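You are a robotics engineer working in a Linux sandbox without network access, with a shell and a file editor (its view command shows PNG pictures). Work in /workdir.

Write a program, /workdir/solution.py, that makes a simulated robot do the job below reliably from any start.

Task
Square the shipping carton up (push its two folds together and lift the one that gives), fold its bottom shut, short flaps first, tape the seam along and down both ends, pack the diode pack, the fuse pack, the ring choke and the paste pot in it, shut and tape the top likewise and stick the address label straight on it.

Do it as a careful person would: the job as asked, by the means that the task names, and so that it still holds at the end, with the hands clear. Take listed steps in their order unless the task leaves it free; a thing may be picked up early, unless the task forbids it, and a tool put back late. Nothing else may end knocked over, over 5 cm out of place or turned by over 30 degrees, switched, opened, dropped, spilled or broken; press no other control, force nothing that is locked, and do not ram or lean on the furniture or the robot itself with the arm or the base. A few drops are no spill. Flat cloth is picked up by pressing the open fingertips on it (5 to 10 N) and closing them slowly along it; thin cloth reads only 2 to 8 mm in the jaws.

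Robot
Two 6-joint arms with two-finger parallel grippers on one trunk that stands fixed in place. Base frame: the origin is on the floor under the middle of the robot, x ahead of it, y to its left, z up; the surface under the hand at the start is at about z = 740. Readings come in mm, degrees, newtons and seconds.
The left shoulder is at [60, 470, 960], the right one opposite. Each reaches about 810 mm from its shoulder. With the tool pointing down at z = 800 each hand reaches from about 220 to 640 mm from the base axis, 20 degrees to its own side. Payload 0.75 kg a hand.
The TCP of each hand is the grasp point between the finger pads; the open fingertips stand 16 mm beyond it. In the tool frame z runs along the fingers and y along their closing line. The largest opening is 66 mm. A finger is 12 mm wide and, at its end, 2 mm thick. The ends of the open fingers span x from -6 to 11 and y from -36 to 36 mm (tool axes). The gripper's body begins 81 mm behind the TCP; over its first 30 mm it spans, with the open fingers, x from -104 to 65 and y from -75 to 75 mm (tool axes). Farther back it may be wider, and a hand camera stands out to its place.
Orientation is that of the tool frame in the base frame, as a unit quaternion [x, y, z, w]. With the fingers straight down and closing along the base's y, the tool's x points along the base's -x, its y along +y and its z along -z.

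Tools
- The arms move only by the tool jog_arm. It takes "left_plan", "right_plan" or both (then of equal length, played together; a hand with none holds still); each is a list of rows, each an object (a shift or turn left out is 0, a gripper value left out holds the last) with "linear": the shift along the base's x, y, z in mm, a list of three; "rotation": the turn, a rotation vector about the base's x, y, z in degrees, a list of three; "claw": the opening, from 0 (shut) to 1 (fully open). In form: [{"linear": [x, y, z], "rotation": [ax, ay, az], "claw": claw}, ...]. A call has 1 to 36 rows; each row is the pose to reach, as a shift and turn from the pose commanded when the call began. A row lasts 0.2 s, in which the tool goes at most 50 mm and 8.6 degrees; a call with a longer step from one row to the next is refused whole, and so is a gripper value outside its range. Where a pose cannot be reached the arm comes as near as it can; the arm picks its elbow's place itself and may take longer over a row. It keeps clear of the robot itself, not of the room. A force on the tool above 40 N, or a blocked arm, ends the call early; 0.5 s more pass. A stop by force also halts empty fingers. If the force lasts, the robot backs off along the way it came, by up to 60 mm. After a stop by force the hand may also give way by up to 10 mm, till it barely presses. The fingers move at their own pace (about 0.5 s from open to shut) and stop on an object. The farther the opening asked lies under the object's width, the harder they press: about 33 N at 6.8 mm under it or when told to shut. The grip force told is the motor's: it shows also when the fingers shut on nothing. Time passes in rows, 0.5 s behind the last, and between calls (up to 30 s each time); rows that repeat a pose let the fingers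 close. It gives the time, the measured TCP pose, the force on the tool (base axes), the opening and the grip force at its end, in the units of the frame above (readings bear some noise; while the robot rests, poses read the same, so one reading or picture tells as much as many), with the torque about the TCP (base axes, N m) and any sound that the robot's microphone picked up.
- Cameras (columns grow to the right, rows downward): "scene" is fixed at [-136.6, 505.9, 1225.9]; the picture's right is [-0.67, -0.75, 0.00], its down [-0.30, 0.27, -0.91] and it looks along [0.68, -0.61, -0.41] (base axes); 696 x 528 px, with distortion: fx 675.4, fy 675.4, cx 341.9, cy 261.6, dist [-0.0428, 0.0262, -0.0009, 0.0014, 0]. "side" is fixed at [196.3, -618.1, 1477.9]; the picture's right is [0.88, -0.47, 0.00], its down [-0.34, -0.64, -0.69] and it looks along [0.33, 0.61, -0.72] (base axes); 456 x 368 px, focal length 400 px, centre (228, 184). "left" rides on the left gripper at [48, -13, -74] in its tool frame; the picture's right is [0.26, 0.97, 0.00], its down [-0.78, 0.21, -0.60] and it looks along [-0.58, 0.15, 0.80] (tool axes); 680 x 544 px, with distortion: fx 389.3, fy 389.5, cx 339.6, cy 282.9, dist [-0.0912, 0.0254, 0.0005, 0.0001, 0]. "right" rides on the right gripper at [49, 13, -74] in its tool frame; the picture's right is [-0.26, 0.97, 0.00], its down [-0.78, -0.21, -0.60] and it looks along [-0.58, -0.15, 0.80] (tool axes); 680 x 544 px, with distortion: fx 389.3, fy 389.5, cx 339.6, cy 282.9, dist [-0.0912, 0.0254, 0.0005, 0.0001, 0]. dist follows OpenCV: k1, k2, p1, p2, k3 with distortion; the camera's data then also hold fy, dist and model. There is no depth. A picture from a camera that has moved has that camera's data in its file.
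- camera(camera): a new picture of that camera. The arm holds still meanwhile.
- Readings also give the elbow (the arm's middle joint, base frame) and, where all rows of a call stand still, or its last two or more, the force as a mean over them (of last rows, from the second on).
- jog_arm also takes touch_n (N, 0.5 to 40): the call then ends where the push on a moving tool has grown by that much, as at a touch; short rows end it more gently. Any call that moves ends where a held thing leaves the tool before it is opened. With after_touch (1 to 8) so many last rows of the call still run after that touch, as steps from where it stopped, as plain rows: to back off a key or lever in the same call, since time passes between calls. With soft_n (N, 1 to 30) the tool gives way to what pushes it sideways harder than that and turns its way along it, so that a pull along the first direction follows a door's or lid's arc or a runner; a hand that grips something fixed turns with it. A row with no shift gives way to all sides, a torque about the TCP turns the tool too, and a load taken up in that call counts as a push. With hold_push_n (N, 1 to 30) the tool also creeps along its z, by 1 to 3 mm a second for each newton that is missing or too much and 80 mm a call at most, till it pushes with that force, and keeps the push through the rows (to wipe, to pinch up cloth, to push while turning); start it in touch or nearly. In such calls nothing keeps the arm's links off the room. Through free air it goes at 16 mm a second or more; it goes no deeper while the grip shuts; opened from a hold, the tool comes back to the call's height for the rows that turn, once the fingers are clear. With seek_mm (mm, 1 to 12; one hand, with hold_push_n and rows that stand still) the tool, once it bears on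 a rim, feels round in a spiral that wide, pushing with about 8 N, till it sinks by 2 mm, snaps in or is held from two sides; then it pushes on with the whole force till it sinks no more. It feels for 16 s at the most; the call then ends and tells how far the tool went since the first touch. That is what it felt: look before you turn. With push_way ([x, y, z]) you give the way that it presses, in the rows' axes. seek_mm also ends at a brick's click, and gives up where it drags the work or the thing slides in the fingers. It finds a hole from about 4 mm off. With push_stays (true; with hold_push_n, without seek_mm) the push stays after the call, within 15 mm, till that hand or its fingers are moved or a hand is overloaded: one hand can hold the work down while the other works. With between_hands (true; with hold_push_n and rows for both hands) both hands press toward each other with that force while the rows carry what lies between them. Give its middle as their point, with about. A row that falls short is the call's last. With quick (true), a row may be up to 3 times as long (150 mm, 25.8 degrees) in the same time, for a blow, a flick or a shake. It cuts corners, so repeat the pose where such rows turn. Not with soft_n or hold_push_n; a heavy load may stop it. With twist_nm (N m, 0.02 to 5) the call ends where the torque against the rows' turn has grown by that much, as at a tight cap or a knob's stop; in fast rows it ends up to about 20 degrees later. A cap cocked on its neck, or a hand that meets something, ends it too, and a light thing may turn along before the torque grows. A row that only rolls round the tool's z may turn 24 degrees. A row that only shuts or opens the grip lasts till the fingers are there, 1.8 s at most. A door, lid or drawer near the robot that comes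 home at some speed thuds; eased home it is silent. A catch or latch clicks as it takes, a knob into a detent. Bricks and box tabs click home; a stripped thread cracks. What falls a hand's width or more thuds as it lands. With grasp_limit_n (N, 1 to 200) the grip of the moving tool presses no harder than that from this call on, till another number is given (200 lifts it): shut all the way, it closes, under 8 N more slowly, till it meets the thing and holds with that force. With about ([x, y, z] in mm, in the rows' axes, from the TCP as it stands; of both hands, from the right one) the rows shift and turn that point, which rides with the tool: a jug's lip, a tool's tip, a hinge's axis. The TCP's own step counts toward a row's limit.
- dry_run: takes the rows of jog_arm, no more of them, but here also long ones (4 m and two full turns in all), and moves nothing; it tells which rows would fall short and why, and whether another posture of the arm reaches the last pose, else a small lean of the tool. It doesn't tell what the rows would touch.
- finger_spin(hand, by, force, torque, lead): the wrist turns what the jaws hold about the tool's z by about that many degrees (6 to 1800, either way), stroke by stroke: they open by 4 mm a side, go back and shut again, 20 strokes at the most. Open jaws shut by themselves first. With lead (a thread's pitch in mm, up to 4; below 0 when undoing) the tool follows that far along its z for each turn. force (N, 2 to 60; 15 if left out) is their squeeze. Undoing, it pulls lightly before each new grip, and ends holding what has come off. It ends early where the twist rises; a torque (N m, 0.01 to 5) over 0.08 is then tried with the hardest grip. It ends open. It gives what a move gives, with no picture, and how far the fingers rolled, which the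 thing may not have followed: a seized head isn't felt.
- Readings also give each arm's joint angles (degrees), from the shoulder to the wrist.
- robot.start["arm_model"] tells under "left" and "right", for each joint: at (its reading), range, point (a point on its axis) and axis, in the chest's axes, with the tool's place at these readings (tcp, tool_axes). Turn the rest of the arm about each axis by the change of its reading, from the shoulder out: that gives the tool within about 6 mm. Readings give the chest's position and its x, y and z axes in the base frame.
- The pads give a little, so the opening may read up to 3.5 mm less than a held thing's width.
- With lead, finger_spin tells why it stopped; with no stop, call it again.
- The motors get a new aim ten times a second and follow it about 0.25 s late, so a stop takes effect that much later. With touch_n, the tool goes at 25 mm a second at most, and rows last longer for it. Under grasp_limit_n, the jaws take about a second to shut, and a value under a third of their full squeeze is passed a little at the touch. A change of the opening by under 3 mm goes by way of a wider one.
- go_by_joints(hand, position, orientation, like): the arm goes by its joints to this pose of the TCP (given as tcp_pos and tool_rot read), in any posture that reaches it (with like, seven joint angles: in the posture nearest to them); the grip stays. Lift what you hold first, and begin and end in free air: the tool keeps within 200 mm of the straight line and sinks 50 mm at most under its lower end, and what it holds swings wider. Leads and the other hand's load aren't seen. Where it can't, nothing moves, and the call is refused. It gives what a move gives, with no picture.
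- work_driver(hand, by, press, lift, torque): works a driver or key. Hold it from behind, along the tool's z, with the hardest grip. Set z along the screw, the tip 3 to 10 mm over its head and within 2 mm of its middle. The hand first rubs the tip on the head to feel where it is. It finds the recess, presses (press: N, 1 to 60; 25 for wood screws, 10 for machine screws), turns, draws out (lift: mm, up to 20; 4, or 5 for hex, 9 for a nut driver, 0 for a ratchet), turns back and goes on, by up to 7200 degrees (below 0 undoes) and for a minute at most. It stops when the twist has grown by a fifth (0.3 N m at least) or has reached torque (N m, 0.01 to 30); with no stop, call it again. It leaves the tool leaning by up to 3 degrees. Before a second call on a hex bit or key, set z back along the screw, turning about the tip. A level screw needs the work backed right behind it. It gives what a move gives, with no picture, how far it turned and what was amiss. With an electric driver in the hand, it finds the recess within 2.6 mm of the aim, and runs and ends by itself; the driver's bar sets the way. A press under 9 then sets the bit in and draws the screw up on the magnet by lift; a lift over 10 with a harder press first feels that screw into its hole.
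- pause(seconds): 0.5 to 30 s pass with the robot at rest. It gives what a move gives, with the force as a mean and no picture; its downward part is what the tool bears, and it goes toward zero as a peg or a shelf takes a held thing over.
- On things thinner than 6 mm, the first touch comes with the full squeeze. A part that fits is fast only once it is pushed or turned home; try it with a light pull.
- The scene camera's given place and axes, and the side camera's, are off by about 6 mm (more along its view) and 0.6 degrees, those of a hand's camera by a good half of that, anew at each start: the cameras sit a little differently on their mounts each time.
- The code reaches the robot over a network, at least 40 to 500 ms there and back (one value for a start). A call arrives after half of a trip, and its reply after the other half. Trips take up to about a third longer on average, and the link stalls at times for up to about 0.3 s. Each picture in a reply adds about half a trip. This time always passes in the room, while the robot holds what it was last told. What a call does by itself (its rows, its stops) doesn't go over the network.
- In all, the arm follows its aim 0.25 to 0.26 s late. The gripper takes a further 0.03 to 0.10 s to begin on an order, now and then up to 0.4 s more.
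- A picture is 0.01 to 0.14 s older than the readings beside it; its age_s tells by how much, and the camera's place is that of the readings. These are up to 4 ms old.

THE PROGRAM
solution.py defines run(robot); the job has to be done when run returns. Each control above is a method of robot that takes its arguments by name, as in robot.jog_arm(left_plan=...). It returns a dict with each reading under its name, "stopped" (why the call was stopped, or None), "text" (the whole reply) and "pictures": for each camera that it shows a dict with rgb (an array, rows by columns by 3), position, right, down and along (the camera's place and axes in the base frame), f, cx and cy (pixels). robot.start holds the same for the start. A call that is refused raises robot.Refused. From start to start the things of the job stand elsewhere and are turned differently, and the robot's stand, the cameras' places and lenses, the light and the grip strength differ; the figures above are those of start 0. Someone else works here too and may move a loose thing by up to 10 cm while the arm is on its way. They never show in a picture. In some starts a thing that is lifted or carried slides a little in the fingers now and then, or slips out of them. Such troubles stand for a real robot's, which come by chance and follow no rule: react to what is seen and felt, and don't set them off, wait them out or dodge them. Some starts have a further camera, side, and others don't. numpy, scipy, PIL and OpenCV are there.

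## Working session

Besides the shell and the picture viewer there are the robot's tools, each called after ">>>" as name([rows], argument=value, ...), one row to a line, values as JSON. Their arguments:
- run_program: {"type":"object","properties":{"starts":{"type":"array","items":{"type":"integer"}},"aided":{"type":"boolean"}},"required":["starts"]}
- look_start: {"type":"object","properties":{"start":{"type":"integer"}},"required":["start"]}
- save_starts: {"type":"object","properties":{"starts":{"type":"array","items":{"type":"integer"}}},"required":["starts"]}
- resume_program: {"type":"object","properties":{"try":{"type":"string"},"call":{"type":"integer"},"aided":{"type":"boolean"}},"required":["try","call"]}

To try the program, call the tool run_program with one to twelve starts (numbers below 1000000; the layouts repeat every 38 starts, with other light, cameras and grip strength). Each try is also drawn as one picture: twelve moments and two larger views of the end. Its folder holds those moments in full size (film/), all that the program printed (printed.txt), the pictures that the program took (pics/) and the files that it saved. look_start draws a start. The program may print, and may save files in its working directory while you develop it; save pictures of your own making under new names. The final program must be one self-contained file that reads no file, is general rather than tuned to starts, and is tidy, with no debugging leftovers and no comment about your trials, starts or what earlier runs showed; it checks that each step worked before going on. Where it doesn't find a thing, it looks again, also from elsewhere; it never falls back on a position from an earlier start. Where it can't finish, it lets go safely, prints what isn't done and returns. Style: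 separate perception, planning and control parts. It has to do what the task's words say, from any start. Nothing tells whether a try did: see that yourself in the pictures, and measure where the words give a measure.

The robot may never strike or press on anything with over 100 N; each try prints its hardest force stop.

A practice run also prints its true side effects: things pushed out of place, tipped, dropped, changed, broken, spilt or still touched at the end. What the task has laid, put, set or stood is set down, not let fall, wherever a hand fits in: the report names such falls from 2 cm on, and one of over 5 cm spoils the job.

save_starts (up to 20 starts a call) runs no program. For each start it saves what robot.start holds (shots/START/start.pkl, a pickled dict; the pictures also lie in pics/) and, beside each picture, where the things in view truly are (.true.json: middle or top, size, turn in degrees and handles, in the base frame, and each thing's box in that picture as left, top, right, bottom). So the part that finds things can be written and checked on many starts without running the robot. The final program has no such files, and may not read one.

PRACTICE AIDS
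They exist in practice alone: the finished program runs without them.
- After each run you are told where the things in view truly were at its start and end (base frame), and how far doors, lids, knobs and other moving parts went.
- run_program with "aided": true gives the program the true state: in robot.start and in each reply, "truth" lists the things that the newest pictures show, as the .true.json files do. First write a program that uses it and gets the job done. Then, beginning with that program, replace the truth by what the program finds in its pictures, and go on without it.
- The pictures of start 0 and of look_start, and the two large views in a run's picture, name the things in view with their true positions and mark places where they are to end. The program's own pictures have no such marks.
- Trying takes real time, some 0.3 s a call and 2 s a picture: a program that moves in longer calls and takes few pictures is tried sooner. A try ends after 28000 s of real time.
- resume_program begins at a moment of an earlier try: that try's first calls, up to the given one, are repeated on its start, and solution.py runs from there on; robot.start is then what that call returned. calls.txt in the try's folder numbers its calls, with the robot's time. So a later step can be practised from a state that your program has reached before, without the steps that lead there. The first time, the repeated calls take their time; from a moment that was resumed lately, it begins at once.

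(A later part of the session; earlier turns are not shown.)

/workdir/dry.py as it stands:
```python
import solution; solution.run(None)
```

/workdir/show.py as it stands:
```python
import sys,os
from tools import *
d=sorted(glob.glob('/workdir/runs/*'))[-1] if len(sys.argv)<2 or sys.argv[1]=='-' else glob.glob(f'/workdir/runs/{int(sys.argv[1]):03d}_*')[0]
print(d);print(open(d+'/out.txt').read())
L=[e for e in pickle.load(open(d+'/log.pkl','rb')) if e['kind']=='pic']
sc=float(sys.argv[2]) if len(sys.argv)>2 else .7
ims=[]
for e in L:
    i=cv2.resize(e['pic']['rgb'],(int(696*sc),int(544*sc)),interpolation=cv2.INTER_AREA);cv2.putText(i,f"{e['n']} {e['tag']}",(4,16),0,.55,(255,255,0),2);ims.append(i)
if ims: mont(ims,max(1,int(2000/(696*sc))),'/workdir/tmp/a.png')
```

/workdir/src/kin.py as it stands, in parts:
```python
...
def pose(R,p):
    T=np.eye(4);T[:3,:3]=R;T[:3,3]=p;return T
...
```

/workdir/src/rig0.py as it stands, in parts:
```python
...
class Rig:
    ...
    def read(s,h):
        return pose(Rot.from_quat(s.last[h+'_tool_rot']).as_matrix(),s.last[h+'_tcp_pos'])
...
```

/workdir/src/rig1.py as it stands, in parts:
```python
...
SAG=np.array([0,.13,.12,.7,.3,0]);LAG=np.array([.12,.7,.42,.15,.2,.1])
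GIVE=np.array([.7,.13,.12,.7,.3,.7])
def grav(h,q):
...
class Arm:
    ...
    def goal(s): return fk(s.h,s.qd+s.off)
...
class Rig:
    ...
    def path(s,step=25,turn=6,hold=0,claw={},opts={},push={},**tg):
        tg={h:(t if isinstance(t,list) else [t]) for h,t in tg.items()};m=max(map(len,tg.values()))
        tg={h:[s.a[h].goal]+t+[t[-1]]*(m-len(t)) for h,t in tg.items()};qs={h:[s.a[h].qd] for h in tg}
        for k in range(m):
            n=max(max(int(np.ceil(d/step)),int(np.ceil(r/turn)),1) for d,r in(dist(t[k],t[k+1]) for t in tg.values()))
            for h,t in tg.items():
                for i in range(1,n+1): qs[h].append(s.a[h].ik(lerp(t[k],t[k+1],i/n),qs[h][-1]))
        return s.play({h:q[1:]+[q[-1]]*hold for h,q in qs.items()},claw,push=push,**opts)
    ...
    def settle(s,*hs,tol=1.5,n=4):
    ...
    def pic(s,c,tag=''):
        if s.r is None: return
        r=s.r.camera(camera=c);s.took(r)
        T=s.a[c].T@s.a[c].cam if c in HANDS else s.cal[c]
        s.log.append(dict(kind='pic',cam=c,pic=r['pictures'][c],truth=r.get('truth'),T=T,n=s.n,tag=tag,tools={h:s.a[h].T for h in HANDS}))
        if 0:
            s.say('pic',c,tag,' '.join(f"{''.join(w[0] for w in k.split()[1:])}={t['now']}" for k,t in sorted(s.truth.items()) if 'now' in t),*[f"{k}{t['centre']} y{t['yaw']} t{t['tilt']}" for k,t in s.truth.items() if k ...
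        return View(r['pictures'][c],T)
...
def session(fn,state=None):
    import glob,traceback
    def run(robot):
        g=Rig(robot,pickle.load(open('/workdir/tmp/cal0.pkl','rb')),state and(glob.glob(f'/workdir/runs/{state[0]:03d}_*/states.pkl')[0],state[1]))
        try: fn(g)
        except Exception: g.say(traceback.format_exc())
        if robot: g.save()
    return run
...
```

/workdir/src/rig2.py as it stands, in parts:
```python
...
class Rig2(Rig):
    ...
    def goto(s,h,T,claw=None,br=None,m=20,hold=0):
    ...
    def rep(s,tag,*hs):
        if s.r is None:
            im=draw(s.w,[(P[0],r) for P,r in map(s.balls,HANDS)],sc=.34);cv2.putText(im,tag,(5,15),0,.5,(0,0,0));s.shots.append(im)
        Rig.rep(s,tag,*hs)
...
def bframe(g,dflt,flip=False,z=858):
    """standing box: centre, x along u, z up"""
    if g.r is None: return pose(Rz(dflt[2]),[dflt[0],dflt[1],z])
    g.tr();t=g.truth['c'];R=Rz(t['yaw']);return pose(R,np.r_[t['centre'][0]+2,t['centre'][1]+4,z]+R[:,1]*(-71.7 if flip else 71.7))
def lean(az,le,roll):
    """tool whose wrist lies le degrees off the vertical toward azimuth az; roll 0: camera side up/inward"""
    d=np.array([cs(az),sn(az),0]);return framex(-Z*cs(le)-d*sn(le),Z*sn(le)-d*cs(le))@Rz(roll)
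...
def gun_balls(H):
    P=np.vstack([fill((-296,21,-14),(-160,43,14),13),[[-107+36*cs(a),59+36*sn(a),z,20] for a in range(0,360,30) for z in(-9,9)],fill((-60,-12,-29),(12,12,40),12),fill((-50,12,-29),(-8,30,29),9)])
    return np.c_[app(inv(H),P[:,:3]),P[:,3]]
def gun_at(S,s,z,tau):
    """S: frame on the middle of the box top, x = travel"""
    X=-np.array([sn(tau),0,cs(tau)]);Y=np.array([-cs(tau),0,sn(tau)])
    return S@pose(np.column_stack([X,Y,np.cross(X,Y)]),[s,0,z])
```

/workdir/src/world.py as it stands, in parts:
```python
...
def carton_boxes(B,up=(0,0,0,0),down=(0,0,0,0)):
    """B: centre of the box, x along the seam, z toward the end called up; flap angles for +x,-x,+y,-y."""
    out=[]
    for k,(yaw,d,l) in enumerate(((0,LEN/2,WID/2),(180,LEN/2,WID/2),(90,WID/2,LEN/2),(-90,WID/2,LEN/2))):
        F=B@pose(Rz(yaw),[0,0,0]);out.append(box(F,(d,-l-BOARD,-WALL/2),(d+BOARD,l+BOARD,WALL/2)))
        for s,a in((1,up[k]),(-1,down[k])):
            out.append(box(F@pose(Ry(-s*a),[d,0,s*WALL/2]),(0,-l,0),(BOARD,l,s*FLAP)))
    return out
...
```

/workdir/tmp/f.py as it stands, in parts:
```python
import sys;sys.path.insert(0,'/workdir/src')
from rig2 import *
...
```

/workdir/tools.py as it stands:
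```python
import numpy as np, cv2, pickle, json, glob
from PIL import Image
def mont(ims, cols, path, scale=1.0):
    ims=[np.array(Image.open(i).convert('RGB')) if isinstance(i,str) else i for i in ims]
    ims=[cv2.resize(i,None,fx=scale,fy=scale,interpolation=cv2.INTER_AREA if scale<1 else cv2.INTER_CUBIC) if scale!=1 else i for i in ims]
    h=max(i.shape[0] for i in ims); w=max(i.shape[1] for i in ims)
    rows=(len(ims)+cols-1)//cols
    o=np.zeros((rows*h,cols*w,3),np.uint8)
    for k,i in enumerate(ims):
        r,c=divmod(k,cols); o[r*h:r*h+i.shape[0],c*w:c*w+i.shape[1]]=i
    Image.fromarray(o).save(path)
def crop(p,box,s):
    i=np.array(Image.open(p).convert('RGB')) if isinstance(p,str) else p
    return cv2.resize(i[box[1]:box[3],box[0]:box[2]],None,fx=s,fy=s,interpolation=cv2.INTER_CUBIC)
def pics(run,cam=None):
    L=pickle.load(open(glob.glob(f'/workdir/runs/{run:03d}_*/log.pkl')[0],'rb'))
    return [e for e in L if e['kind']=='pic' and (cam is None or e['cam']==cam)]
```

View /workdir/tmp/a.png

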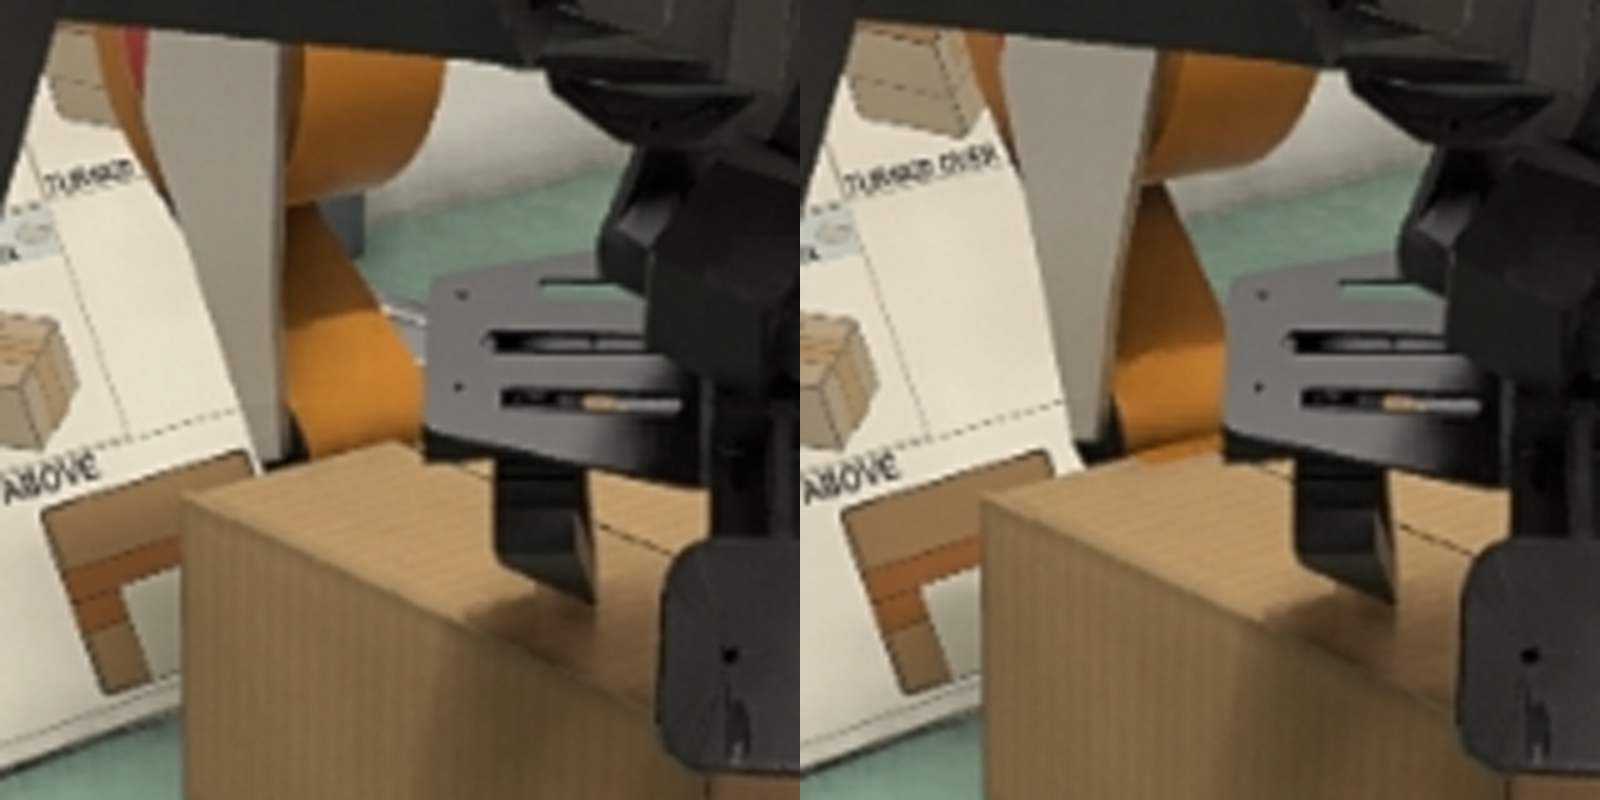

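```bash
cd /workdir; cat > solution.py <<'E'
import sys; sys.path.insert(0,'/workdir/src')
from steps import *
def job(g):
    g.watch=('red tape gun',);B=bframe(g,(411,-116,-4));g.w['gun']=[];g.held['right']=gun_balls(H);g.gapc['right']=22
    S=B@pose(Rz(180),[0,0,49]);g.say(B[:3,3])
    G=lambda s,z,t:gun_at(S,s,z,t)@H
    g.w['carton']=carton_boxes(B,(90,90,90,90))
    X=S[:3,0];Wr=lambda F,t=3:np.r_[F+Z*5,np.cross((gun_at(S,0,0,t)[:3,3]-G(0,0,t)[:3,3])/1000,F)]
    g.path(right=G(-105,15,6),push=dict(right=Z*7),step=6);g.rep('back','right');g.pic('scene')
    for z in(35,55,75):
        g.path(right=G(-105,z,6),step=6);g.rep(f'up{z}');g.pic('scene')
    for a in(30,60,85):
        g.path(right=G(-105+62*sn(a),12.5+62*cs(a),6),step=6);g.rep(f'arc{a}');g.pic('scene')
    g.path(right=G(-43,12.5,6),push=dict(right=Wr(-Z*8)),hold=2);g.rep('press');g.pic('scene')
    g.path(right=G(-43,40,6),push=dict(right=Z*7),step=6);g.rep('lift');g.pic('scene')
run=session(job,(35,205))
E
python3 dry.py | grep -E "near|WARN|rror"; cat > cr.py <<'E'
import sys,os
from tools import *
d=sorted(glob.glob('/workdir/runs/*'))[-1];print(open(d+'/out.txt').read())
cam=sys.argv[1];b=list(map(int,sys.argv[2:6]));s=float(sys.argv[6]);ims=[]
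for e in pickle.load(open(d+'/log.pkl','rb')):
    if e['cam']==cam: i=crop(e['pic']['rgb'],b,s);cv2.putText(i,f"{e['n']} {e['tag']}",(4,16),0,.55,(255,255,0),2);ims.append(i)
mont(ims,max(1,2000//ims[0].shape[1]),'/workdir/tmp/a.png')
E
```

```text
(no output)
```

>>> resume_program(try="035_start0", call=205, aided=true)

```text
start 0: the program ran to its end; ended at 505 s after 18 calls; force stops 0; side effects: parcel back bottom is still touched; parcel front bottom is still touched; parcel gun is still touched; picture: runs/036_start0/film.png
truly, at the start (base frame, mm): shipping carton middle [476.0, -103.0, 742.0], turned -80.0 degrees; diode pack middle [593.0, 246.0, 759.0], turned -83.0 degrees; shipping carton inside top [437.0, -110.0, 813.0], turned -80.0 degrees; fuse pack middle [604.0, 150.0, 760.0], turned -83.0 degrees; ring choke middle [517.0, 240.0, 756.0], turned -83.0 degrees; paste pot middle [528.0, 146.0, 760.0], turned -83.0 degrees; address label middle [344.0, 214.0, 815.0], turned -93.0 degrees; label feeder middle [370.0, 213.0, 777.0], turned -93.0 degrees; shipping carton left bottom flap middle [395.0, -87.0, 748.0], turned to 0.0 degrees (shut 90.0, open 0.0); shipping carton front bottom flap middle [396.0, -117.0, 742.0], turned to 0.0 degrees (shut 90.0, open 0.0); shipping carton left wall middle [471.0, -74.0, 748.0], turned to 2.0 degrees (shut 90.0, open 0.0); shipping carton back bottom flap middle [419.0, -255.0, 751.0], turned to 0.0 degrees (shut 90.0, open 0.0); goods tray middle [560.0, 200.0, 746.0], turned -83.0 degrees; shipping carton left top flap middle [548.0, -61.0, 748.0], turned to 0.0 degrees (shut 90.0, open 0.0); shipping carton right bottom flap middle [428.0, -284.0, 744.0], turned to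 -0.0 degrees (shut 90.0, open 0.0); shipping carton back wall middle [499.0, -241.0, 751.0], turned to 178.0 degrees (shut 90.0, open 0.0)
truly, at the end (base frame, mm): shipping carton middle [404.0, -192.0, 856.0], turned -4.0 degrees; diode pack middle [593.0, 246.0, 759.0], turned -83.0 degrees; shipping carton inside top [409.0, -121.0, 896.0], turned -4.0 degrees; fuse pack middle [604.0, 150.0, 760.0], turned -83.0 degrees; ring choke middle [517.0, 240.0, 756.0], turned -83.0 degrees; paste pot middle [528.0, 146.0, 760.0], turned -83.0 degrees; address label middle [344.0, 214.0, 815.0], turned -93.0 degrees; shipping carton left bottom flap middle [346.0, -117.0, 898.0], turned to 90.0 degrees (shut 90.0, open 0.0); shipping carton back bottom flap middle [418.0, -85.0, 902.0], turned to 90.3 degrees (shut 90.0, open 0.0); shipping carton left wall middle [311.0, -113.0, 856.0], turned to 87.2 degrees (shut 90.0, open 0.0); shipping carton front bottom flap middle [407.0, -157.0, 902.0], turned to 90.3 degrees (shut 90.0, open 0.0); red tape gun middle [490.0, -128.0, 1079.0], turned 30.0 degrees; shipping carton back wall middle [421.0, -49.0, 856.0], turned to 92.8 degrees (shut 90.0, open 0.0); shipping carton right bottom flap middle [479.0, -124.0, 898.0], turned to 90.0 degrees (shut 90.0, open 0.0); shipping carton left top flap middle [311.0, -113.0, 779.0], turned to 0.0 degrees (shut 90.0, open 0.0); shipping carton back top flap middle [421.0, -50.0, 775.0], turned to 1.1 degrees (shut 90.0, open 0.0)
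truly, parts that move: shipping carton left bottom flap turns from 90 (shut) to 0 (open) degrees: 0 at the start, 0 to 90 on the way, 90 at the end; shipping carton front bottom flap turns from 90 (shut) to 0 (open) degrees: 0 at the start, 0 to 90.3 on the way, 90.3 at the end; shipping carton left wall turns from 90 (shut) to 0 (open) degrees: 2 at the start, 2 to 87.3 on the way, 87.2 at the end; shipping carton back bottom flap turns from 90 (shut) to 0 (open) degrees: 0 at the start, 0 to 90.3 on the way, 90.3 at the end; shipping carton left top flap turns from 90 (shut) to 0 (open) degrees: 0 at the start, 0 to 0 on the way, 0 at the end; shipping carton right bottom flap turns from 90 (shut) to 0 (open) degrees: -0 at the start, -0 to 90 on the way, 90 at the end; shipping carton back wall turns from 90 (shut) to 0 (open) degrees: 178 at the start, 92.7 to 178 on the way, 92.8 at the end; shipping carton right wall turns from 90 (shut) to 0 (open) degrees: 87.3 at the start, 87.3 to 87.3 on the way, 87.3 at the end
```

```bash
cd /workdir; python3 cr.py scene 310 120 440 260 3
```

```text
205 [ 411.  -116.5  858. ]
206 back | r e[ 1 -2  4] F[-13  -3  -5] gap22 bbf=90.3 btf=1.1 fbf=90.3 lbf=90.0 lw=87.2 rbf=90.0 red tape gun[552.0, -134.0, 1060.0]y33.0t95
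208 up35 | l e[-1 -1 -1] F[ 0  0 18] gap65 | r e[ 3 -2 -2] F[ 5  0 -9] gap22 bbf=90.3 btf=1.1 fbf=90.3 lbf=90.0 lw=87.2 rbf=90.0 red tape gun[554.0, -134.0, 1074.0]y33.0t95
210 up55 | l e[-1 -1 -1] F[ 0  0 17] gap65 | r e[ 3 -2 -2] F[ 5  1 -9] gap22 bbf=90.3 btf=1.1 fbf=90.3 lbf=90.0 lw=87.2 rbf=90.0 red tape gun[553.0, -134.0, 1094.0]y34.0t95
212 up75 | l e[-1 -1 -1] F[ 0  2 17] gap65 | r e[ 4 -2 -2] F[  4   1 -11] gap22 bbf=90.3 btf=1.1 fbf=90.3 lbf=90.0 lw=87.2 rbf=90.0 red tape gun[554.0, -134.0, 1113.0]y34.0t95
214 arc30 | l e[-1 -1 -1] F[ 0  0 18] gap65 | r e[ 3 -1 -3] F[16  4 -5] gap22 bbf=90.3 btf=1.1 fbf=90.3 lbf=90.0 lw=87.2 rbf=90.0 red tape gun[522.0, -131.0, 1104.0]y34.0t95
216 arc60 | l e[-1 -1 -1] F[ 0  0 17] gap65 | r e[ 3 -2 -2] F[13  4 -5] gap22 bbf=90.3 btf=1.1 fbf=90.3 lbf=90.0 lw=87.2 rbf=90.0 red tape gun[499.0, -130.0, 1082.0]y32.0t95
218 !! ['heard: snap, rip']
218 arc85 | l e[-1 -1 -1] F[ 1  0 17] gap65 | r e[ 2 -1  4] F[2 0 2] gap22 bbf=90.3 btf=1.1 fbf=90.3 lbf=90.0 lw=87.2 rbf=90.0 red tape gun[491.0, -128.0, 1062.0]y34.0t95
220 press | l e[-1 -1 -1] F[ 0  0 16] gap65 | r e[ 1 -2  9] F[-1 -1 10] gap22 bbf=90.3 btf=1.2 fbf=90.3 lbf=90.0 lw=87.2 rbf=90.0 red tape gun[490.0, -128.0, 1062.0]y35.0t95
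222 lift | l e[-1 -1 -1] F[ 0  1 17] gap65 | r e[ 2  0 -2] F[  3   1 -10] gap22 bbf=90.3 btf=1.1 fbf=90.3 lbf=90.0 lw=87.2 rbf=90.0 red tape gun[490.0, -128.0, 1079.0]y30.0t94
```

View /workdir/tmp/a.png

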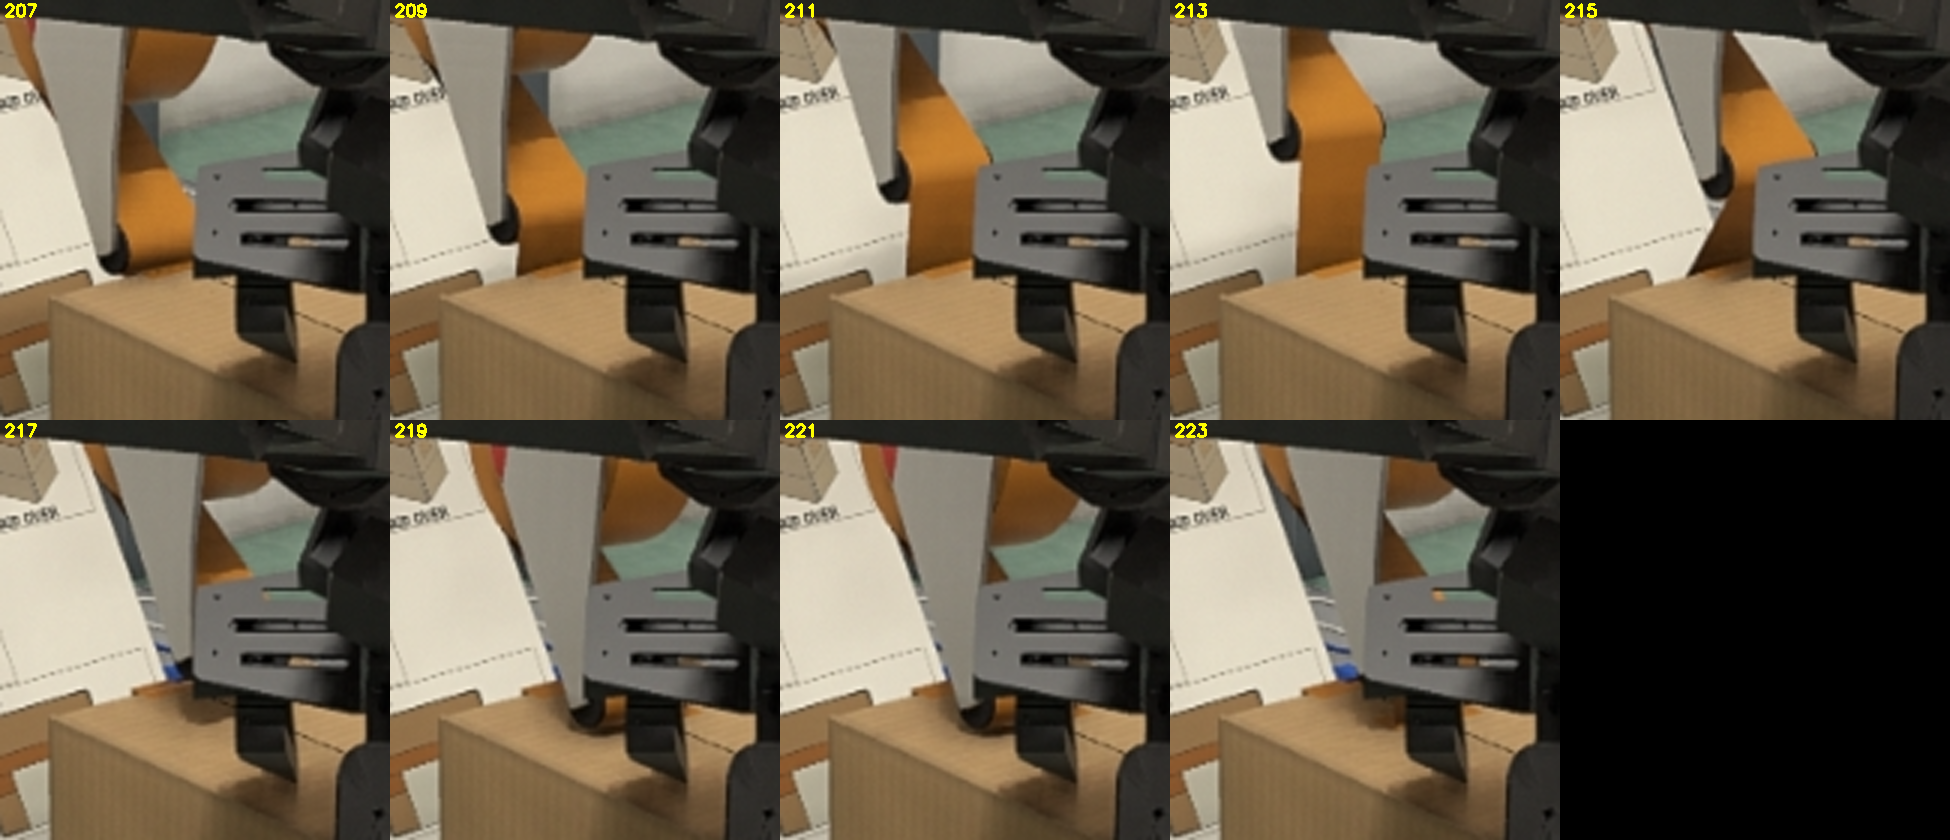

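```bash
cd /workdir
cat > solution.py <<'E'
import sys; sys.path.insert(0,'/workdir/src')
from steps import *
def job(g):
    g.watch=('red tape gun',);B=bframe(g,(411,-116,-4));g.w['gun']=[];g.held['right']=gun_balls(H);g.gapc['right']=22
    S=B@pose(Rz(180),[0,0,49]);g.say(B[:3,3])
    G=lambda s,z,t:gun_at(S,s,z,t)@H
    g.w['carton']=carton_boxes(B,(90,90,90,90));P=lambda R,u,z,w=0:tip(R,app(B,[u,w,49+z]))
    X=S[:3,0];Wr=lambda F,t=3:np.r_[F+Z*8,np.cross((gun_at(S,0,0,t)[:3,3]-G(0,0,t)[:3,3])/1000,F)]
    def rep(tag):
        if g.r:
            g.tr();t=g.truth.get('red tape gun');c=g.truth.get('c');A=inv(S)@g.R.T@inv(H);tau=np.degrees(np.arctan2(-A[0,0],-A[2,0]))
            g.say(tag,'hand',A[:3,3].round(),round(tau),'true',t and (app(inv(S),np.add(t['centre'],[2,4,2]))-A[:3,:3]@[-142.6,47.5,0]).round(),g.R.F.round(),g.R.gap,c and (c['centre'],c['yaw']),*[v['now'] for k,v in g.truth.items() if k in('c front bottom flap','c back bottom flap')])
    g.goto('right',sh(G(-135,-50,6),[0,-130,0]),br=None);g.path(right=G(-130,-52,6),push=dict(right=Z*8));g.settle('right');rep('ready')
    for s in(-116,-110,-104):
        g.path(right=G(s,-52,6),step=3);rep(s)
    g.path(right=G(-104,-25,6),step=4);rep('up')
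    g.path(right=G(-106,0,6),step=4);rep('up')
    g.path(right=G(-108,17,6),step=4);rep('up');g.pic('scene')
    g.path(right=G(-95,17,6),step=4);rep('over')
    g.path(right=G(-95,12,6),push=dict(right=Wr(-Z*8)),hold=1);rep('down');g.pic('scene')
    g.path(right=G(-50,12,3),step=5);rep('top');g.pic('scene')
    g.path(right=G(-5,12,0),step=5);rep('top');g.pic('scene')
    R0=g.L.goal[:3,:3];R1=lean(90,45,0)
    g.path(left=g.L.goal,push=dict(left=Z*0),hold=1);g.path(left=sh(g.L.goal,[-10,10,50]));rep('let go');g.pic('scene')
    g.path(left=P(R1,-10,30,62),claw=dict(left=0));g.path(left=P(R1,-10,1,50),push=dict(left=-Z*15),step=6);rep('side')
    g.path(right=G(50,12,30),step=5,turn=3,push=dict(right=Wr(-Z*6,30)));rep('top');g.pic('scene')
    g.path(right=G(100,12,62),step=5,turn=3,push=dict(right=Wr(-Z*3,62)));rep('top');g.pic('scene')
run=session(job,(35,189))
E
python3 dry.py | grep -E "near|WARN|rror|race"
```

```text
189 WARN left margin -1 q5 31 jump 171 [ 65.  31.  72. 168. -42.  22.] [ 48.  34.  73.  43.  43. 115.]
```

```bash
cd /workdir; sed -i "s/g.path(left=P(R1,-10,30,62),claw=dict(left=0));/g.goto('left',P(R1,-10,30,62),claw=0);/" solution.py; python3 dry.py | grep -E "near|WARN|rror|race"
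```

```text
(no output)
```

>>> resume_program(try="035_start0", call=189, aided=true)

```text
start 0: the program ran to its end; ended at 519 s after 28 calls; force stops 0; side effects: parcel back bottom is still touched; parcel gun is still touched; picture: runs/037_start0/film.png
truly, at the start (base frame, mm): shipping carton middle [476.0, -103.0, 742.0], turned -80.0 degrees; diode pack middle [593.0, 246.0, 759.0], turned -83.0 degrees; shipping carton inside top [437.0, -110.0, 813.0], turned -80.0 degrees; fuse pack middle [604.0, 150.0, 760.0], turned -83.0 degrees; ring choke middle [517.0, 240.0, 756.0], turned -83.0 degrees; paste pot middle [528.0, 146.0, 760.0], turned -83.0 degrees; address label middle [344.0, 214.0, 815.0], turned -93.0 degrees; label feeder middle [370.0, 213.0, 777.0], turned -93.0 degrees; shipping carton left bottom flap middle [395.0, -87.0, 748.0], turned to 0.0 degrees (shut 90.0, open 0.0); shipping carton front bottom flap middle [396.0, -117.0, 742.0], turned to 0.0 degrees (shut 90.0, open 0.0); shipping carton left wall middle [471.0, -74.0, 748.0], turned to 2.0 degrees (shut 90.0, open 0.0); shipping carton back bottom flap middle [419.0, -255.0, 751.0], turned to 0.0 degrees (shut 90.0, open 0.0); goods tray middle [560.0, 200.0, 746.0], turned -83.0 degrees; shipping carton left top flap middle [548.0, -61.0, 748.0], turned to 0.0 degrees (shut 90.0, open 0.0); shipping carton right bottom flap middle [428.0, -284.0, 744.0], turned to -0.0 degrees (shut 90.0, open 0.0); shipping carton back wall middle [499.0, -241.0, 751.0], turned to 178.0 degrees (shut 90.0, open 0.0)
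truly, at the end (base frame, mm): shipping carton middle [403.0, -200.0, 856.0], turned -4.0 degrees; diode pack middle [593.0, 246.0, 759.0], turned -83.0 degrees; shipping carton inside top [409.0, -129.0, 896.0], turned -4.0 degrees; fuse pack middle [604.0, 150.0, 760.0], turned -83.0 degrees; ring choke middle [517.0, 240.0, 756.0], turned -83.0 degrees; paste pot middle [528.0, 146.0, 760.0], turned -83.0 degrees; address label middle [344.0, 214.0, 815.0], turned -93.0 degrees; shipping carton back bottom flap middle [418.0, -93.0, 902.0], turned to 90.3 degrees (shut 90.0, open 0.0); shipping carton back wall middle [421.0, -57.0, 856.0], turned to 92.8 degrees (shut 90.0, open 0.0); red tape gun middle [214.0, -111.0, 1025.0], turned -6.0 degrees; shipping carton left bottom flap middle [346.0, -125.0, 898.0], turned to 90.0 degrees (shut 90.0, open 0.0); shipping carton front bottom flap middle [406.0, -165.0, 901.0], turned to 90.2 degrees (shut 90.0, open 0.0); shipping carton right bottom flap middle [478.0, -132.0, 898.0], turned to 90.0 degrees (shut 90.0, open 0.0); shipping carton left wall middle [310.0, -121.0, 856.0], turned to 87.2 degrees (shut 90.0, open 0.0); shipping carton back top flap middle [421.0, -54.0, 775.0], turned to -4.8 degrees (shut 90.0, open 0.0); shipping carton right wall middle [514.0, -136.0, 856.0], turned to 87.2 degrees (shut 90.0, open 0.0)
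truly, parts that move: shipping carton left bottom flap turns from 90 (shut) to 0 (open) degrees: 0 at the start, 0 to 90 on the way, 90 at the end; shipping carton front bottom flap turns from 90 (shut) to 0 (open) degrees: 0 at the start, 0 to 90.3 on the way, 90.2 at the end; shipping carton left wall turns from 90 (shut) to 0 (open) degrees: 2 at the start, 2 to 87.3 on the way, 87.2 at the end; shipping carton back bottom flap turns from 90 (shut) to 0 (open) degrees: 0 at the start, 0 to 90.3 on the way, 90.3 at the end; shipping carton left top flap turns from 90 (shut) to 0 (open) degrees: 0 at the start, 0 to 0 on the way, 0 at the end; shipping carton right bottom flap turns from 90 (shut) to 0 (open) degrees: -0 at the start, -0 to 90 on the way, 90 at the end; shipping carton back wall turns from 90 (shut) to 0 (open) degrees: 178 at the start, 92.7 to 178 on the way, 92.8 at the end; shipping carton right wall turns from 90 (shut) to 0 (open) degrees: 87.3 at the start, 87.2 to 87.3 on the way, 87.2 at the end
```

```bash
cd /workdir; python3 cr.py scene 270 100 500 340 2
```

```text
189 [ 411.  -116.5  858. ]
192 settle 1 [array([0.8, 0.1])]
192 ready hand [-131.   -1.  -52.] 6 true [-134.    6.  -58.] [-13.  -3.  -3.] 21.7 ([404.0, -192.0, 856.0], -4.0) 90.3 90.3
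193 -116 hand [-119.    3.  -58.] 6 true [-123.    9.  -64.] [ 16.   4. -10.] 21.7 ([404.0, -192.0, 856.0], -4.0) 90.3 90.3
194 -110 hand [-119.    5.  -57.] 7 true [-122.   11.  -63.] [ 18.   3. -10.] 21.7 ([404.0, -192.0, 856.0], -4.0) 90.3 90.3
195 -104 hand [-118.    7.  -57.] 8 true [-122.   13.  -63.] [17.  4. -8.] 21.7 ([404.0, -192.0, 856.0], -4.0) 90.3 90.3
196 up hand [-118.    5.  -30.] 8 true [-122.   11.  -35.] [  6.  -0. -11.] 21.7 ([404.0, -192.0, 856.0], -4.0) 90.3 90.3
197 up hand [-118.    5.   -5.] 8 true [-122.   11.  -11.] [  6.   1. -11.] 21.7 ([404.0, -192.0, 856.0], -4.0) 90.3 90.3
198 up hand [-111.    2.   13.] 6 true [-114.    7.    6.] [  3.   1. -10.] 21.7 ([404.0, -192.0, 856.0], -4.0) 90.3 90.3
200 over hand [-98.   1.  15.] 6 true [-101.    6.    9.] [15.  3. -5.] 21.7 ([404.0, -192.0, 856.0], -4.0) 90.3 90.3
201 !! ['heard: rip']
201 down hand [-98.   0.  15.] 6 true [-102.    7.    9.] [4. 2. 7.] 21.7 ([404.0, -192.0, 856.0], -4.0) 90.3 90.3
203 !! ['heard: rip']
203 top hand [-58.   3.  15.] 4 true [-61.   7.  10.] [12.  3.  3.] 21.7 ([404.0, -192.0, 856.0], -4.0) 90.3 90.3
205 !! ['heard: rip, rip']
205 top hand [-9.  2. 15.] 0 true [-12.   7.   9.] [10.  3.  2.] 21.7 ([404.0, -192.0, 856.0], -4.0) 90.3 90.3
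208 let go hand [-8.  1. 16.] 0 true [-11.   6.   9.] [9. 4. 2.] 21.7 ([404.0, -191.0, 856.0], -4.0) 90.3 90.3
211 joints left [-0.   0.   0.2  0.5 -0.1 -0.2] 1.8 t: 500.3
213 side hand [-7.  2. 15.] 0 true [-10.   7.   9.] [6. 1. 1.] 21.7 ([403.0, -199.0, 856.0], -4.0) 90.2 90.3
214 !! ['heard: rip, rip, rip']
214 top hand [43.  3. 14.] 31 true [37.  6. 10.] [ 8.  4. -1.] 21.7 ([403.0, -200.0, 856.0], -4.0) 90.3 90.3
216 !! ['heard: rip, rip']
216 top hand [98.  4. 12.] 63 true [90.  5. 12.] [2. 2. 3.] 21.7 ([403.0, -200.0, 856.0], -4.0) 90.3 90.2
```

View /workdir/tmp/a.png

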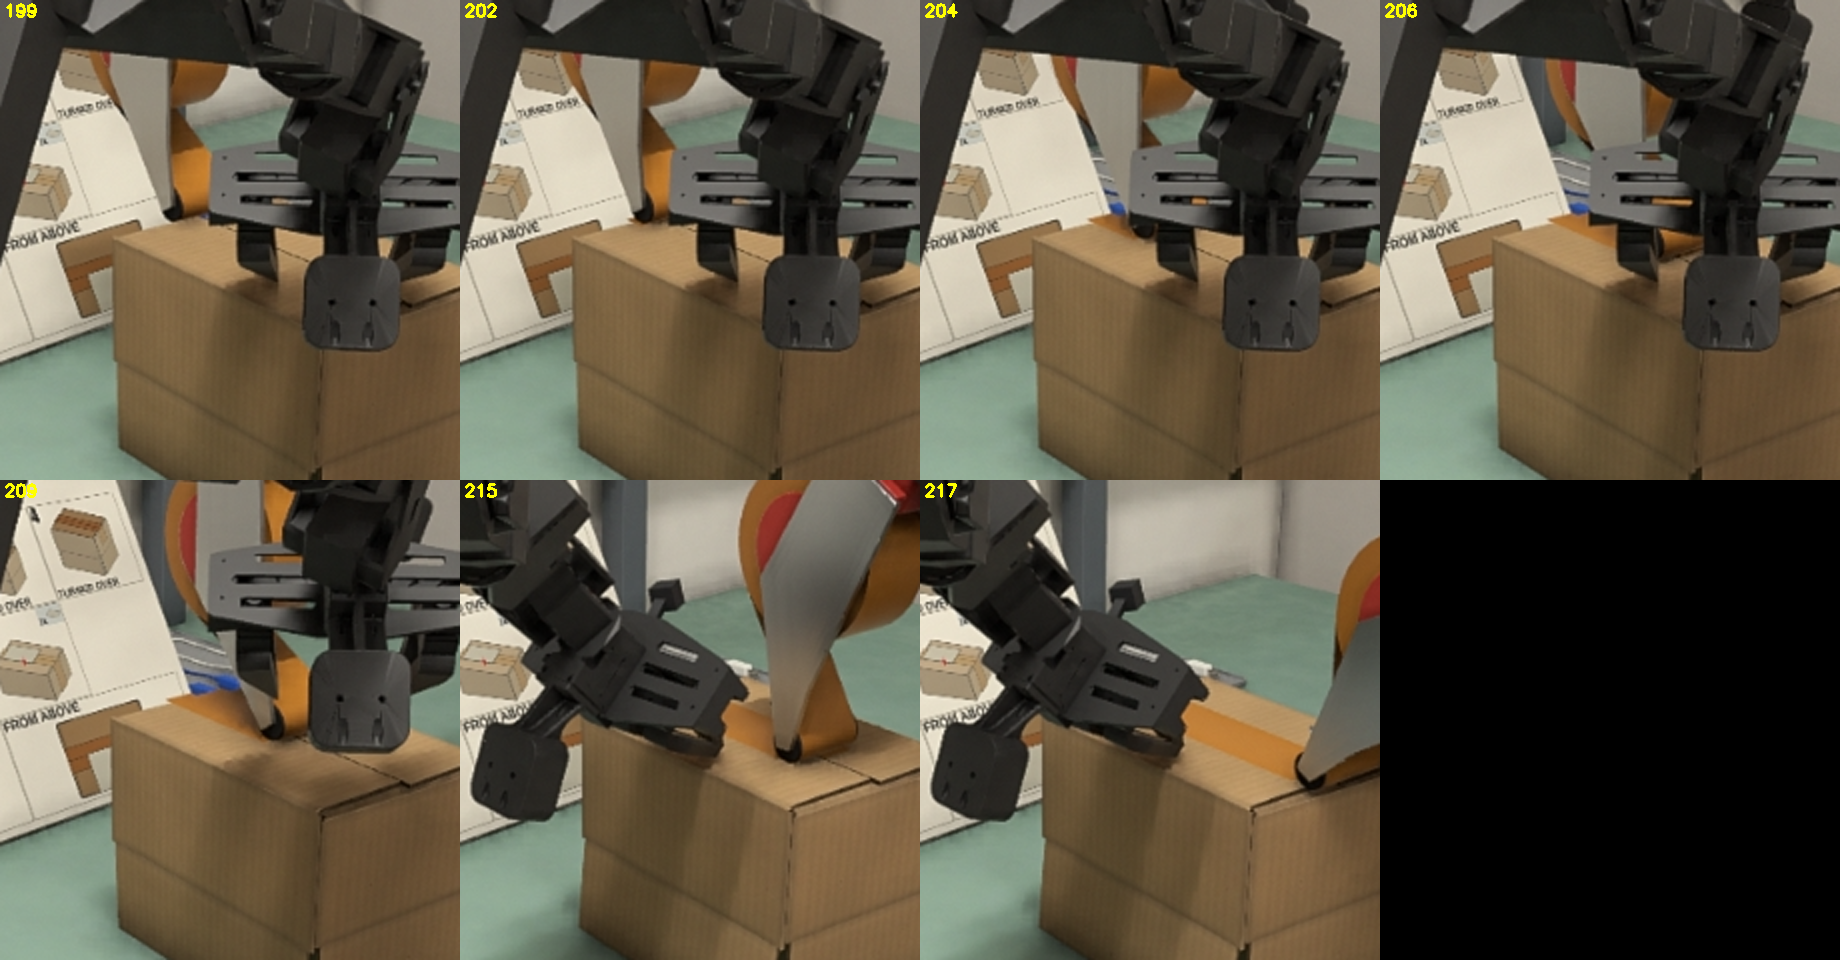

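```bash
cd /workdir
cat >> src/steps.py <<'E'
class Tape:
    def __init__(t,g,dflt,H=H,az=180,top=49):
        t.g=g;t.H=H;g.watch=('red tape gun',);t.B=B=bframe(g,dflt);g.w['gun']=[];g.held['right']=gun_balls(H);g.gapc['right']=22
        t.S=B@pose(Rz(az),[0,0,top]);g.w['carton']=carton_boxes(B,(90,90,90,90));t.X=t.S[:3,0];g.say(B[:3,3])
    def G(t,s,z,tau): return gun_at(t.S,s,z,tau)@t.H
    def P(t,R,u,z,w=0): return tip(R,app(t.B,[u,w,49+z]))
    def W(t,F,tau=3):
        A=gun_at(t.S,0,0,tau);p=t.G(0,0,tau)[:3,3]
        return np.r_[F+Z*7,np.cross(A[:3,3]-p,F)/1000+np.cross(app(A,[-110,45,0])-p,Z*5)/1000]
    def rep(t,tag):
        g=t.g
        if not g.r: return g.rep(str(tag))
        g.tr();u=g.truth.get('red tape gun');c=g.truth.get('c');A=inv(t.S)@g.R.T@inv(t.H);tau=np.degrees(np.arctan2(-A[0,0],-A[2,0]))
        g.say(tag,'hand',A[:3,3].round(),round(tau),'slip',u and (A[:3,:3].T@(app(inv(t.S),np.add(u['centre'],[2,4,2]))-A[:3,3])-[-142.6,47.5,0]).round(),'F',g.R.F.round(),'Mz',round(g.R.M@t.S[:3,1],2),g.R.gap,c and (c['centre'],c['yaw']),*[v['now'] for k,v in g.truth.items() if k in('c front bottom flap','c back bottom flap')])
E
cat > solution.py <<'E'
import sys; sys.path.insert(0,'/workdir/src')
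from steps import *
def job(g):
    t=Tape(g,(411,-116,-4));G=t.G;t.rep('')
    for f in(1,2,3,4,5,6,8):
        g.path(right=G(-106,-52,6),push=dict(right=t.W(t.X*f),left=-Z*22-t.X*f),left=g.L.goal,hold=2);t.rep(f)
run=session(job,(37,195))
E
python3 dry.py | grep -E "near|WARN|rror|race"
```

```text
(no output)
```

>>> resume_program(try="037_start0", call=195, aided=true)

```text
start 0: the program ran to its end; ended at 488 s after 7 calls; force stops 0; side effects: parcel back bottom is still touched; parcel front bottom is still touched; parcel gun is still touched; picture: runs/038_start0/film.png
truly, at the start (base frame, mm): shipping carton middle [476.0, -103.0, 742.0], turned -80.0 degrees; diode pack middle [593.0, 246.0, 759.0], turned -83.0 degrees; shipping carton inside top [437.0, -110.0, 813.0], turned -80.0 degrees; fuse pack middle [604.0, 150.0, 760.0], turned -83.0 degrees; ring choke middle [517.0, 240.0, 756.0], turned -83.0 degrees; paste pot middle [528.0, 146.0, 760.0], turned -83.0 degrees; address label middle [344.0, 214.0, 815.0], turned -93.0 degrees; label feeder middle [370.0, 213.0, 777.0], turned -93.0 degrees; shipping carton left bottom flap middle [395.0, -87.0, 748.0], turned to 0.0 degrees (shut 90.0, open 0.0); shipping carton front bottom flap middle [396.0, -117.0, 742.0], turned to 0.0 degrees (shut 90.0, open 0.0); shipping carton left wall middle [471.0, -74.0, 748.0], turned to 2.0 degrees (shut 90.0, open 0.0); shipping carton back bottom flap middle [419.0, -255.0, 751.0], turned to 0.0 degrees (shut 90.0, open 0.0); goods tray middle [560.0, 200.0, 746.0], turned -83.0 degrees; shipping carton left top flap middle [548.0, -61.0, 748.0], turned to 0.0 degrees (shut 90.0, open 0.0); shipping carton right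 bottom flap middle [428.0, -284.0, 744.0], turned to -0.0 degrees (shut 90.0, open 0.0); shipping carton back wall middle [499.0, -241.0, 751.0], turned to 178.0 degrees (shut 90.0, open 0.0)
truly, at the end (base frame, mm): shipping carton middle [404.0, -192.0, 856.0], turned -4.0 degrees; diode pack middle [593.0, 246.0, 759.0], turned -83.0 degrees; shipping carton inside top [409.0, -120.0, 896.0], turned -4.0 degrees; fuse pack middle [604.0, 150.0, 760.0], turned -83.0 degrees; ring choke middle [517.0, 240.0, 756.0], turned -83.0 degrees; paste pot middle [528.0, 146.0, 760.0], turned -83.0 degrees; address label middle [344.0, 214.0, 815.0], turned -93.0 degrees; shipping carton left bottom flap middle [346.0, -117.0, 898.0], turned to 90.0 degrees (shut 90.0, open 0.0); shipping carton back bottom flap middle [419.0, -85.0, 902.0], turned to 90.3 degrees (shut 90.0, open 0.0); shipping carton left wall middle [311.0, -113.0, 856.0], turned to 87.2 degrees (shut 90.0, open 0.0); shipping carton front bottom flap middle [407.0, -156.0, 902.0], turned to 90.3 degrees (shut 90.0, open 0.0); red tape gun middle [553.0, -134.0, 994.0], turned -5.0 degrees; shipping carton back wall middle [421.0, -49.0, 856.0], turned to 92.8 degrees (shut 90.0, open 0.0); shipping carton right bottom flap middle [479.0, -124.0, 898.0], turned to 90.0 degrees (shut 90.0, open 0.0); shipping carton left top flap middle [311.0, -113.0, 779.0], turned to 0.0 degrees (shut 90.0, open 0.0); shipping carton back top flap middle [421.0, -50.0, 775.0], turned to 1.2 degrees (shut 90.0, open 0.0)
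truly, parts that move: shipping carton left bottom flap turns from 90 (shut) to 0 (open) degrees: 0 at the start, 0 to 90 on the way, 90 at the end; shipping carton front bottom flap turns from 90 (shut) to 0 (open) degrees: 0 at the start, 0 to 90.3 on the way, 90.3 at the end; shipping carton left wall turns from 90 (shut) to 0 (open) degrees: 2 at the start, 2 to 87.3 on the way, 87.2 at the end; shipping carton back bottom flap turns from 90 (shut) to 0 (open) degrees: 0 at the start, 0 to 90.3 on the way, 90.3 at the end; shipping carton left top flap turns from 90 (shut) to 0 (open) degrees: 0 at the start, 0 to 0 on the way, 0 at the end; shipping carton right bottom flap turns from 90 (shut) to 0 (open) degrees: -0 at the start, -0 to 90 on the way, 90 at the end; shipping carton back wall turns from 90 (shut) to 0 (open) degrees: 178 at the start, 92.7 to 178 on the way, 92.8 at the end; shipping carton right wall turns from 90 (shut) to 0 (open) degrees: 87.3 at the start, 87.3 to 87.3 on the way, 87.3 at the end
```

```bash
cd /workdir; python3 show.py
```

```text
/workdir/runs/038_start0
195 [ 411.  -116.5  858. ]
195  hand [-118.    7.  -57.] 8 slip [6. 3. 6.] F [17.  4. -8.] Mz 0.4 21.7 ([404.0, -192.0, 856.0], -4.0) 90.3 90.3
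196 1 hand [-119.    6.  -53.] 8 slip [7. 2. 6.] F [-8. -3. -2.] Mz 0.25 21.7 ([404.0, -192.0, 856.0], -4.0) 90.3 90.3
197 2 hand [-119.    5.  -54.] 8 slip [7. 3. 6.] F [ 2. -1. -3.] Mz 0.31 21.7 ([404.0, -192.0, 856.0], -4.0) 90.3 90.3
198 3 hand [-119.    5.  -54.] 8 slip [7. 3. 5.] F [-6. -3. -3.] Mz 0.35 21.7 ([404.0, -192.0, 856.0], -4.0) 90.3 90.3
199 4 hand [-118.    4.  -54.] 8 slip [7. 3. 6.] F [ 2. -1. -2.] Mz 0.42 21.7 ([404.0, -192.0, 856.0], -4.0) 90.3 90.3
200 5 hand [-117.    2.  -53.] 8 slip [6. 3. 6.] F [-4. -2. -3.] Mz 0.45 21.7 ([404.0, -192.0, 856.0], -4.0) 90.3 90.3
201 6 hand [-117.    1.  -53.] 9 slip [6. 3. 5.] F [ 4. -1. -1.] Mz 0.54 21.7 ([404.0, -192.0, 856.0], -4.0) 90.3 90.3
202 8 hand [-115.   -2.  -54.] 9 slip [6. 4. 6.] F [ 5. -2. -2.] Mz 0.63 21.7 ([404.0, -192.0, 856.0], -4.0) 90.3 90.3
```

```bash
cd /workdir; sed -i 's/GIVE=np.array(\[.7,.13,.12,.7,.3,.7\])/GIVE=np.array([.7,.13,.12,.7,.3,6])/' src/rig1.py; cat > solution.py <<'E'
import sys; sys.path.insert(0,'/workdir/src')
from steps import *
def job(g):
    t=Tape(g,(411,-116,-4));G=t.G;t.rep('')
    for f in(2,3,4,5,6,7,8):
        g.path(right=G(-116,-52,5),push=dict(right=t.W(t.X*f),left=-Z*22-t.X*f),left=g.L.goal,hold=2);t.rep(f)
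run=session(job,(37,195))
E
python3 dry.py | grep -E "near|WARN|rror|race"
```

```text
(no output)
```

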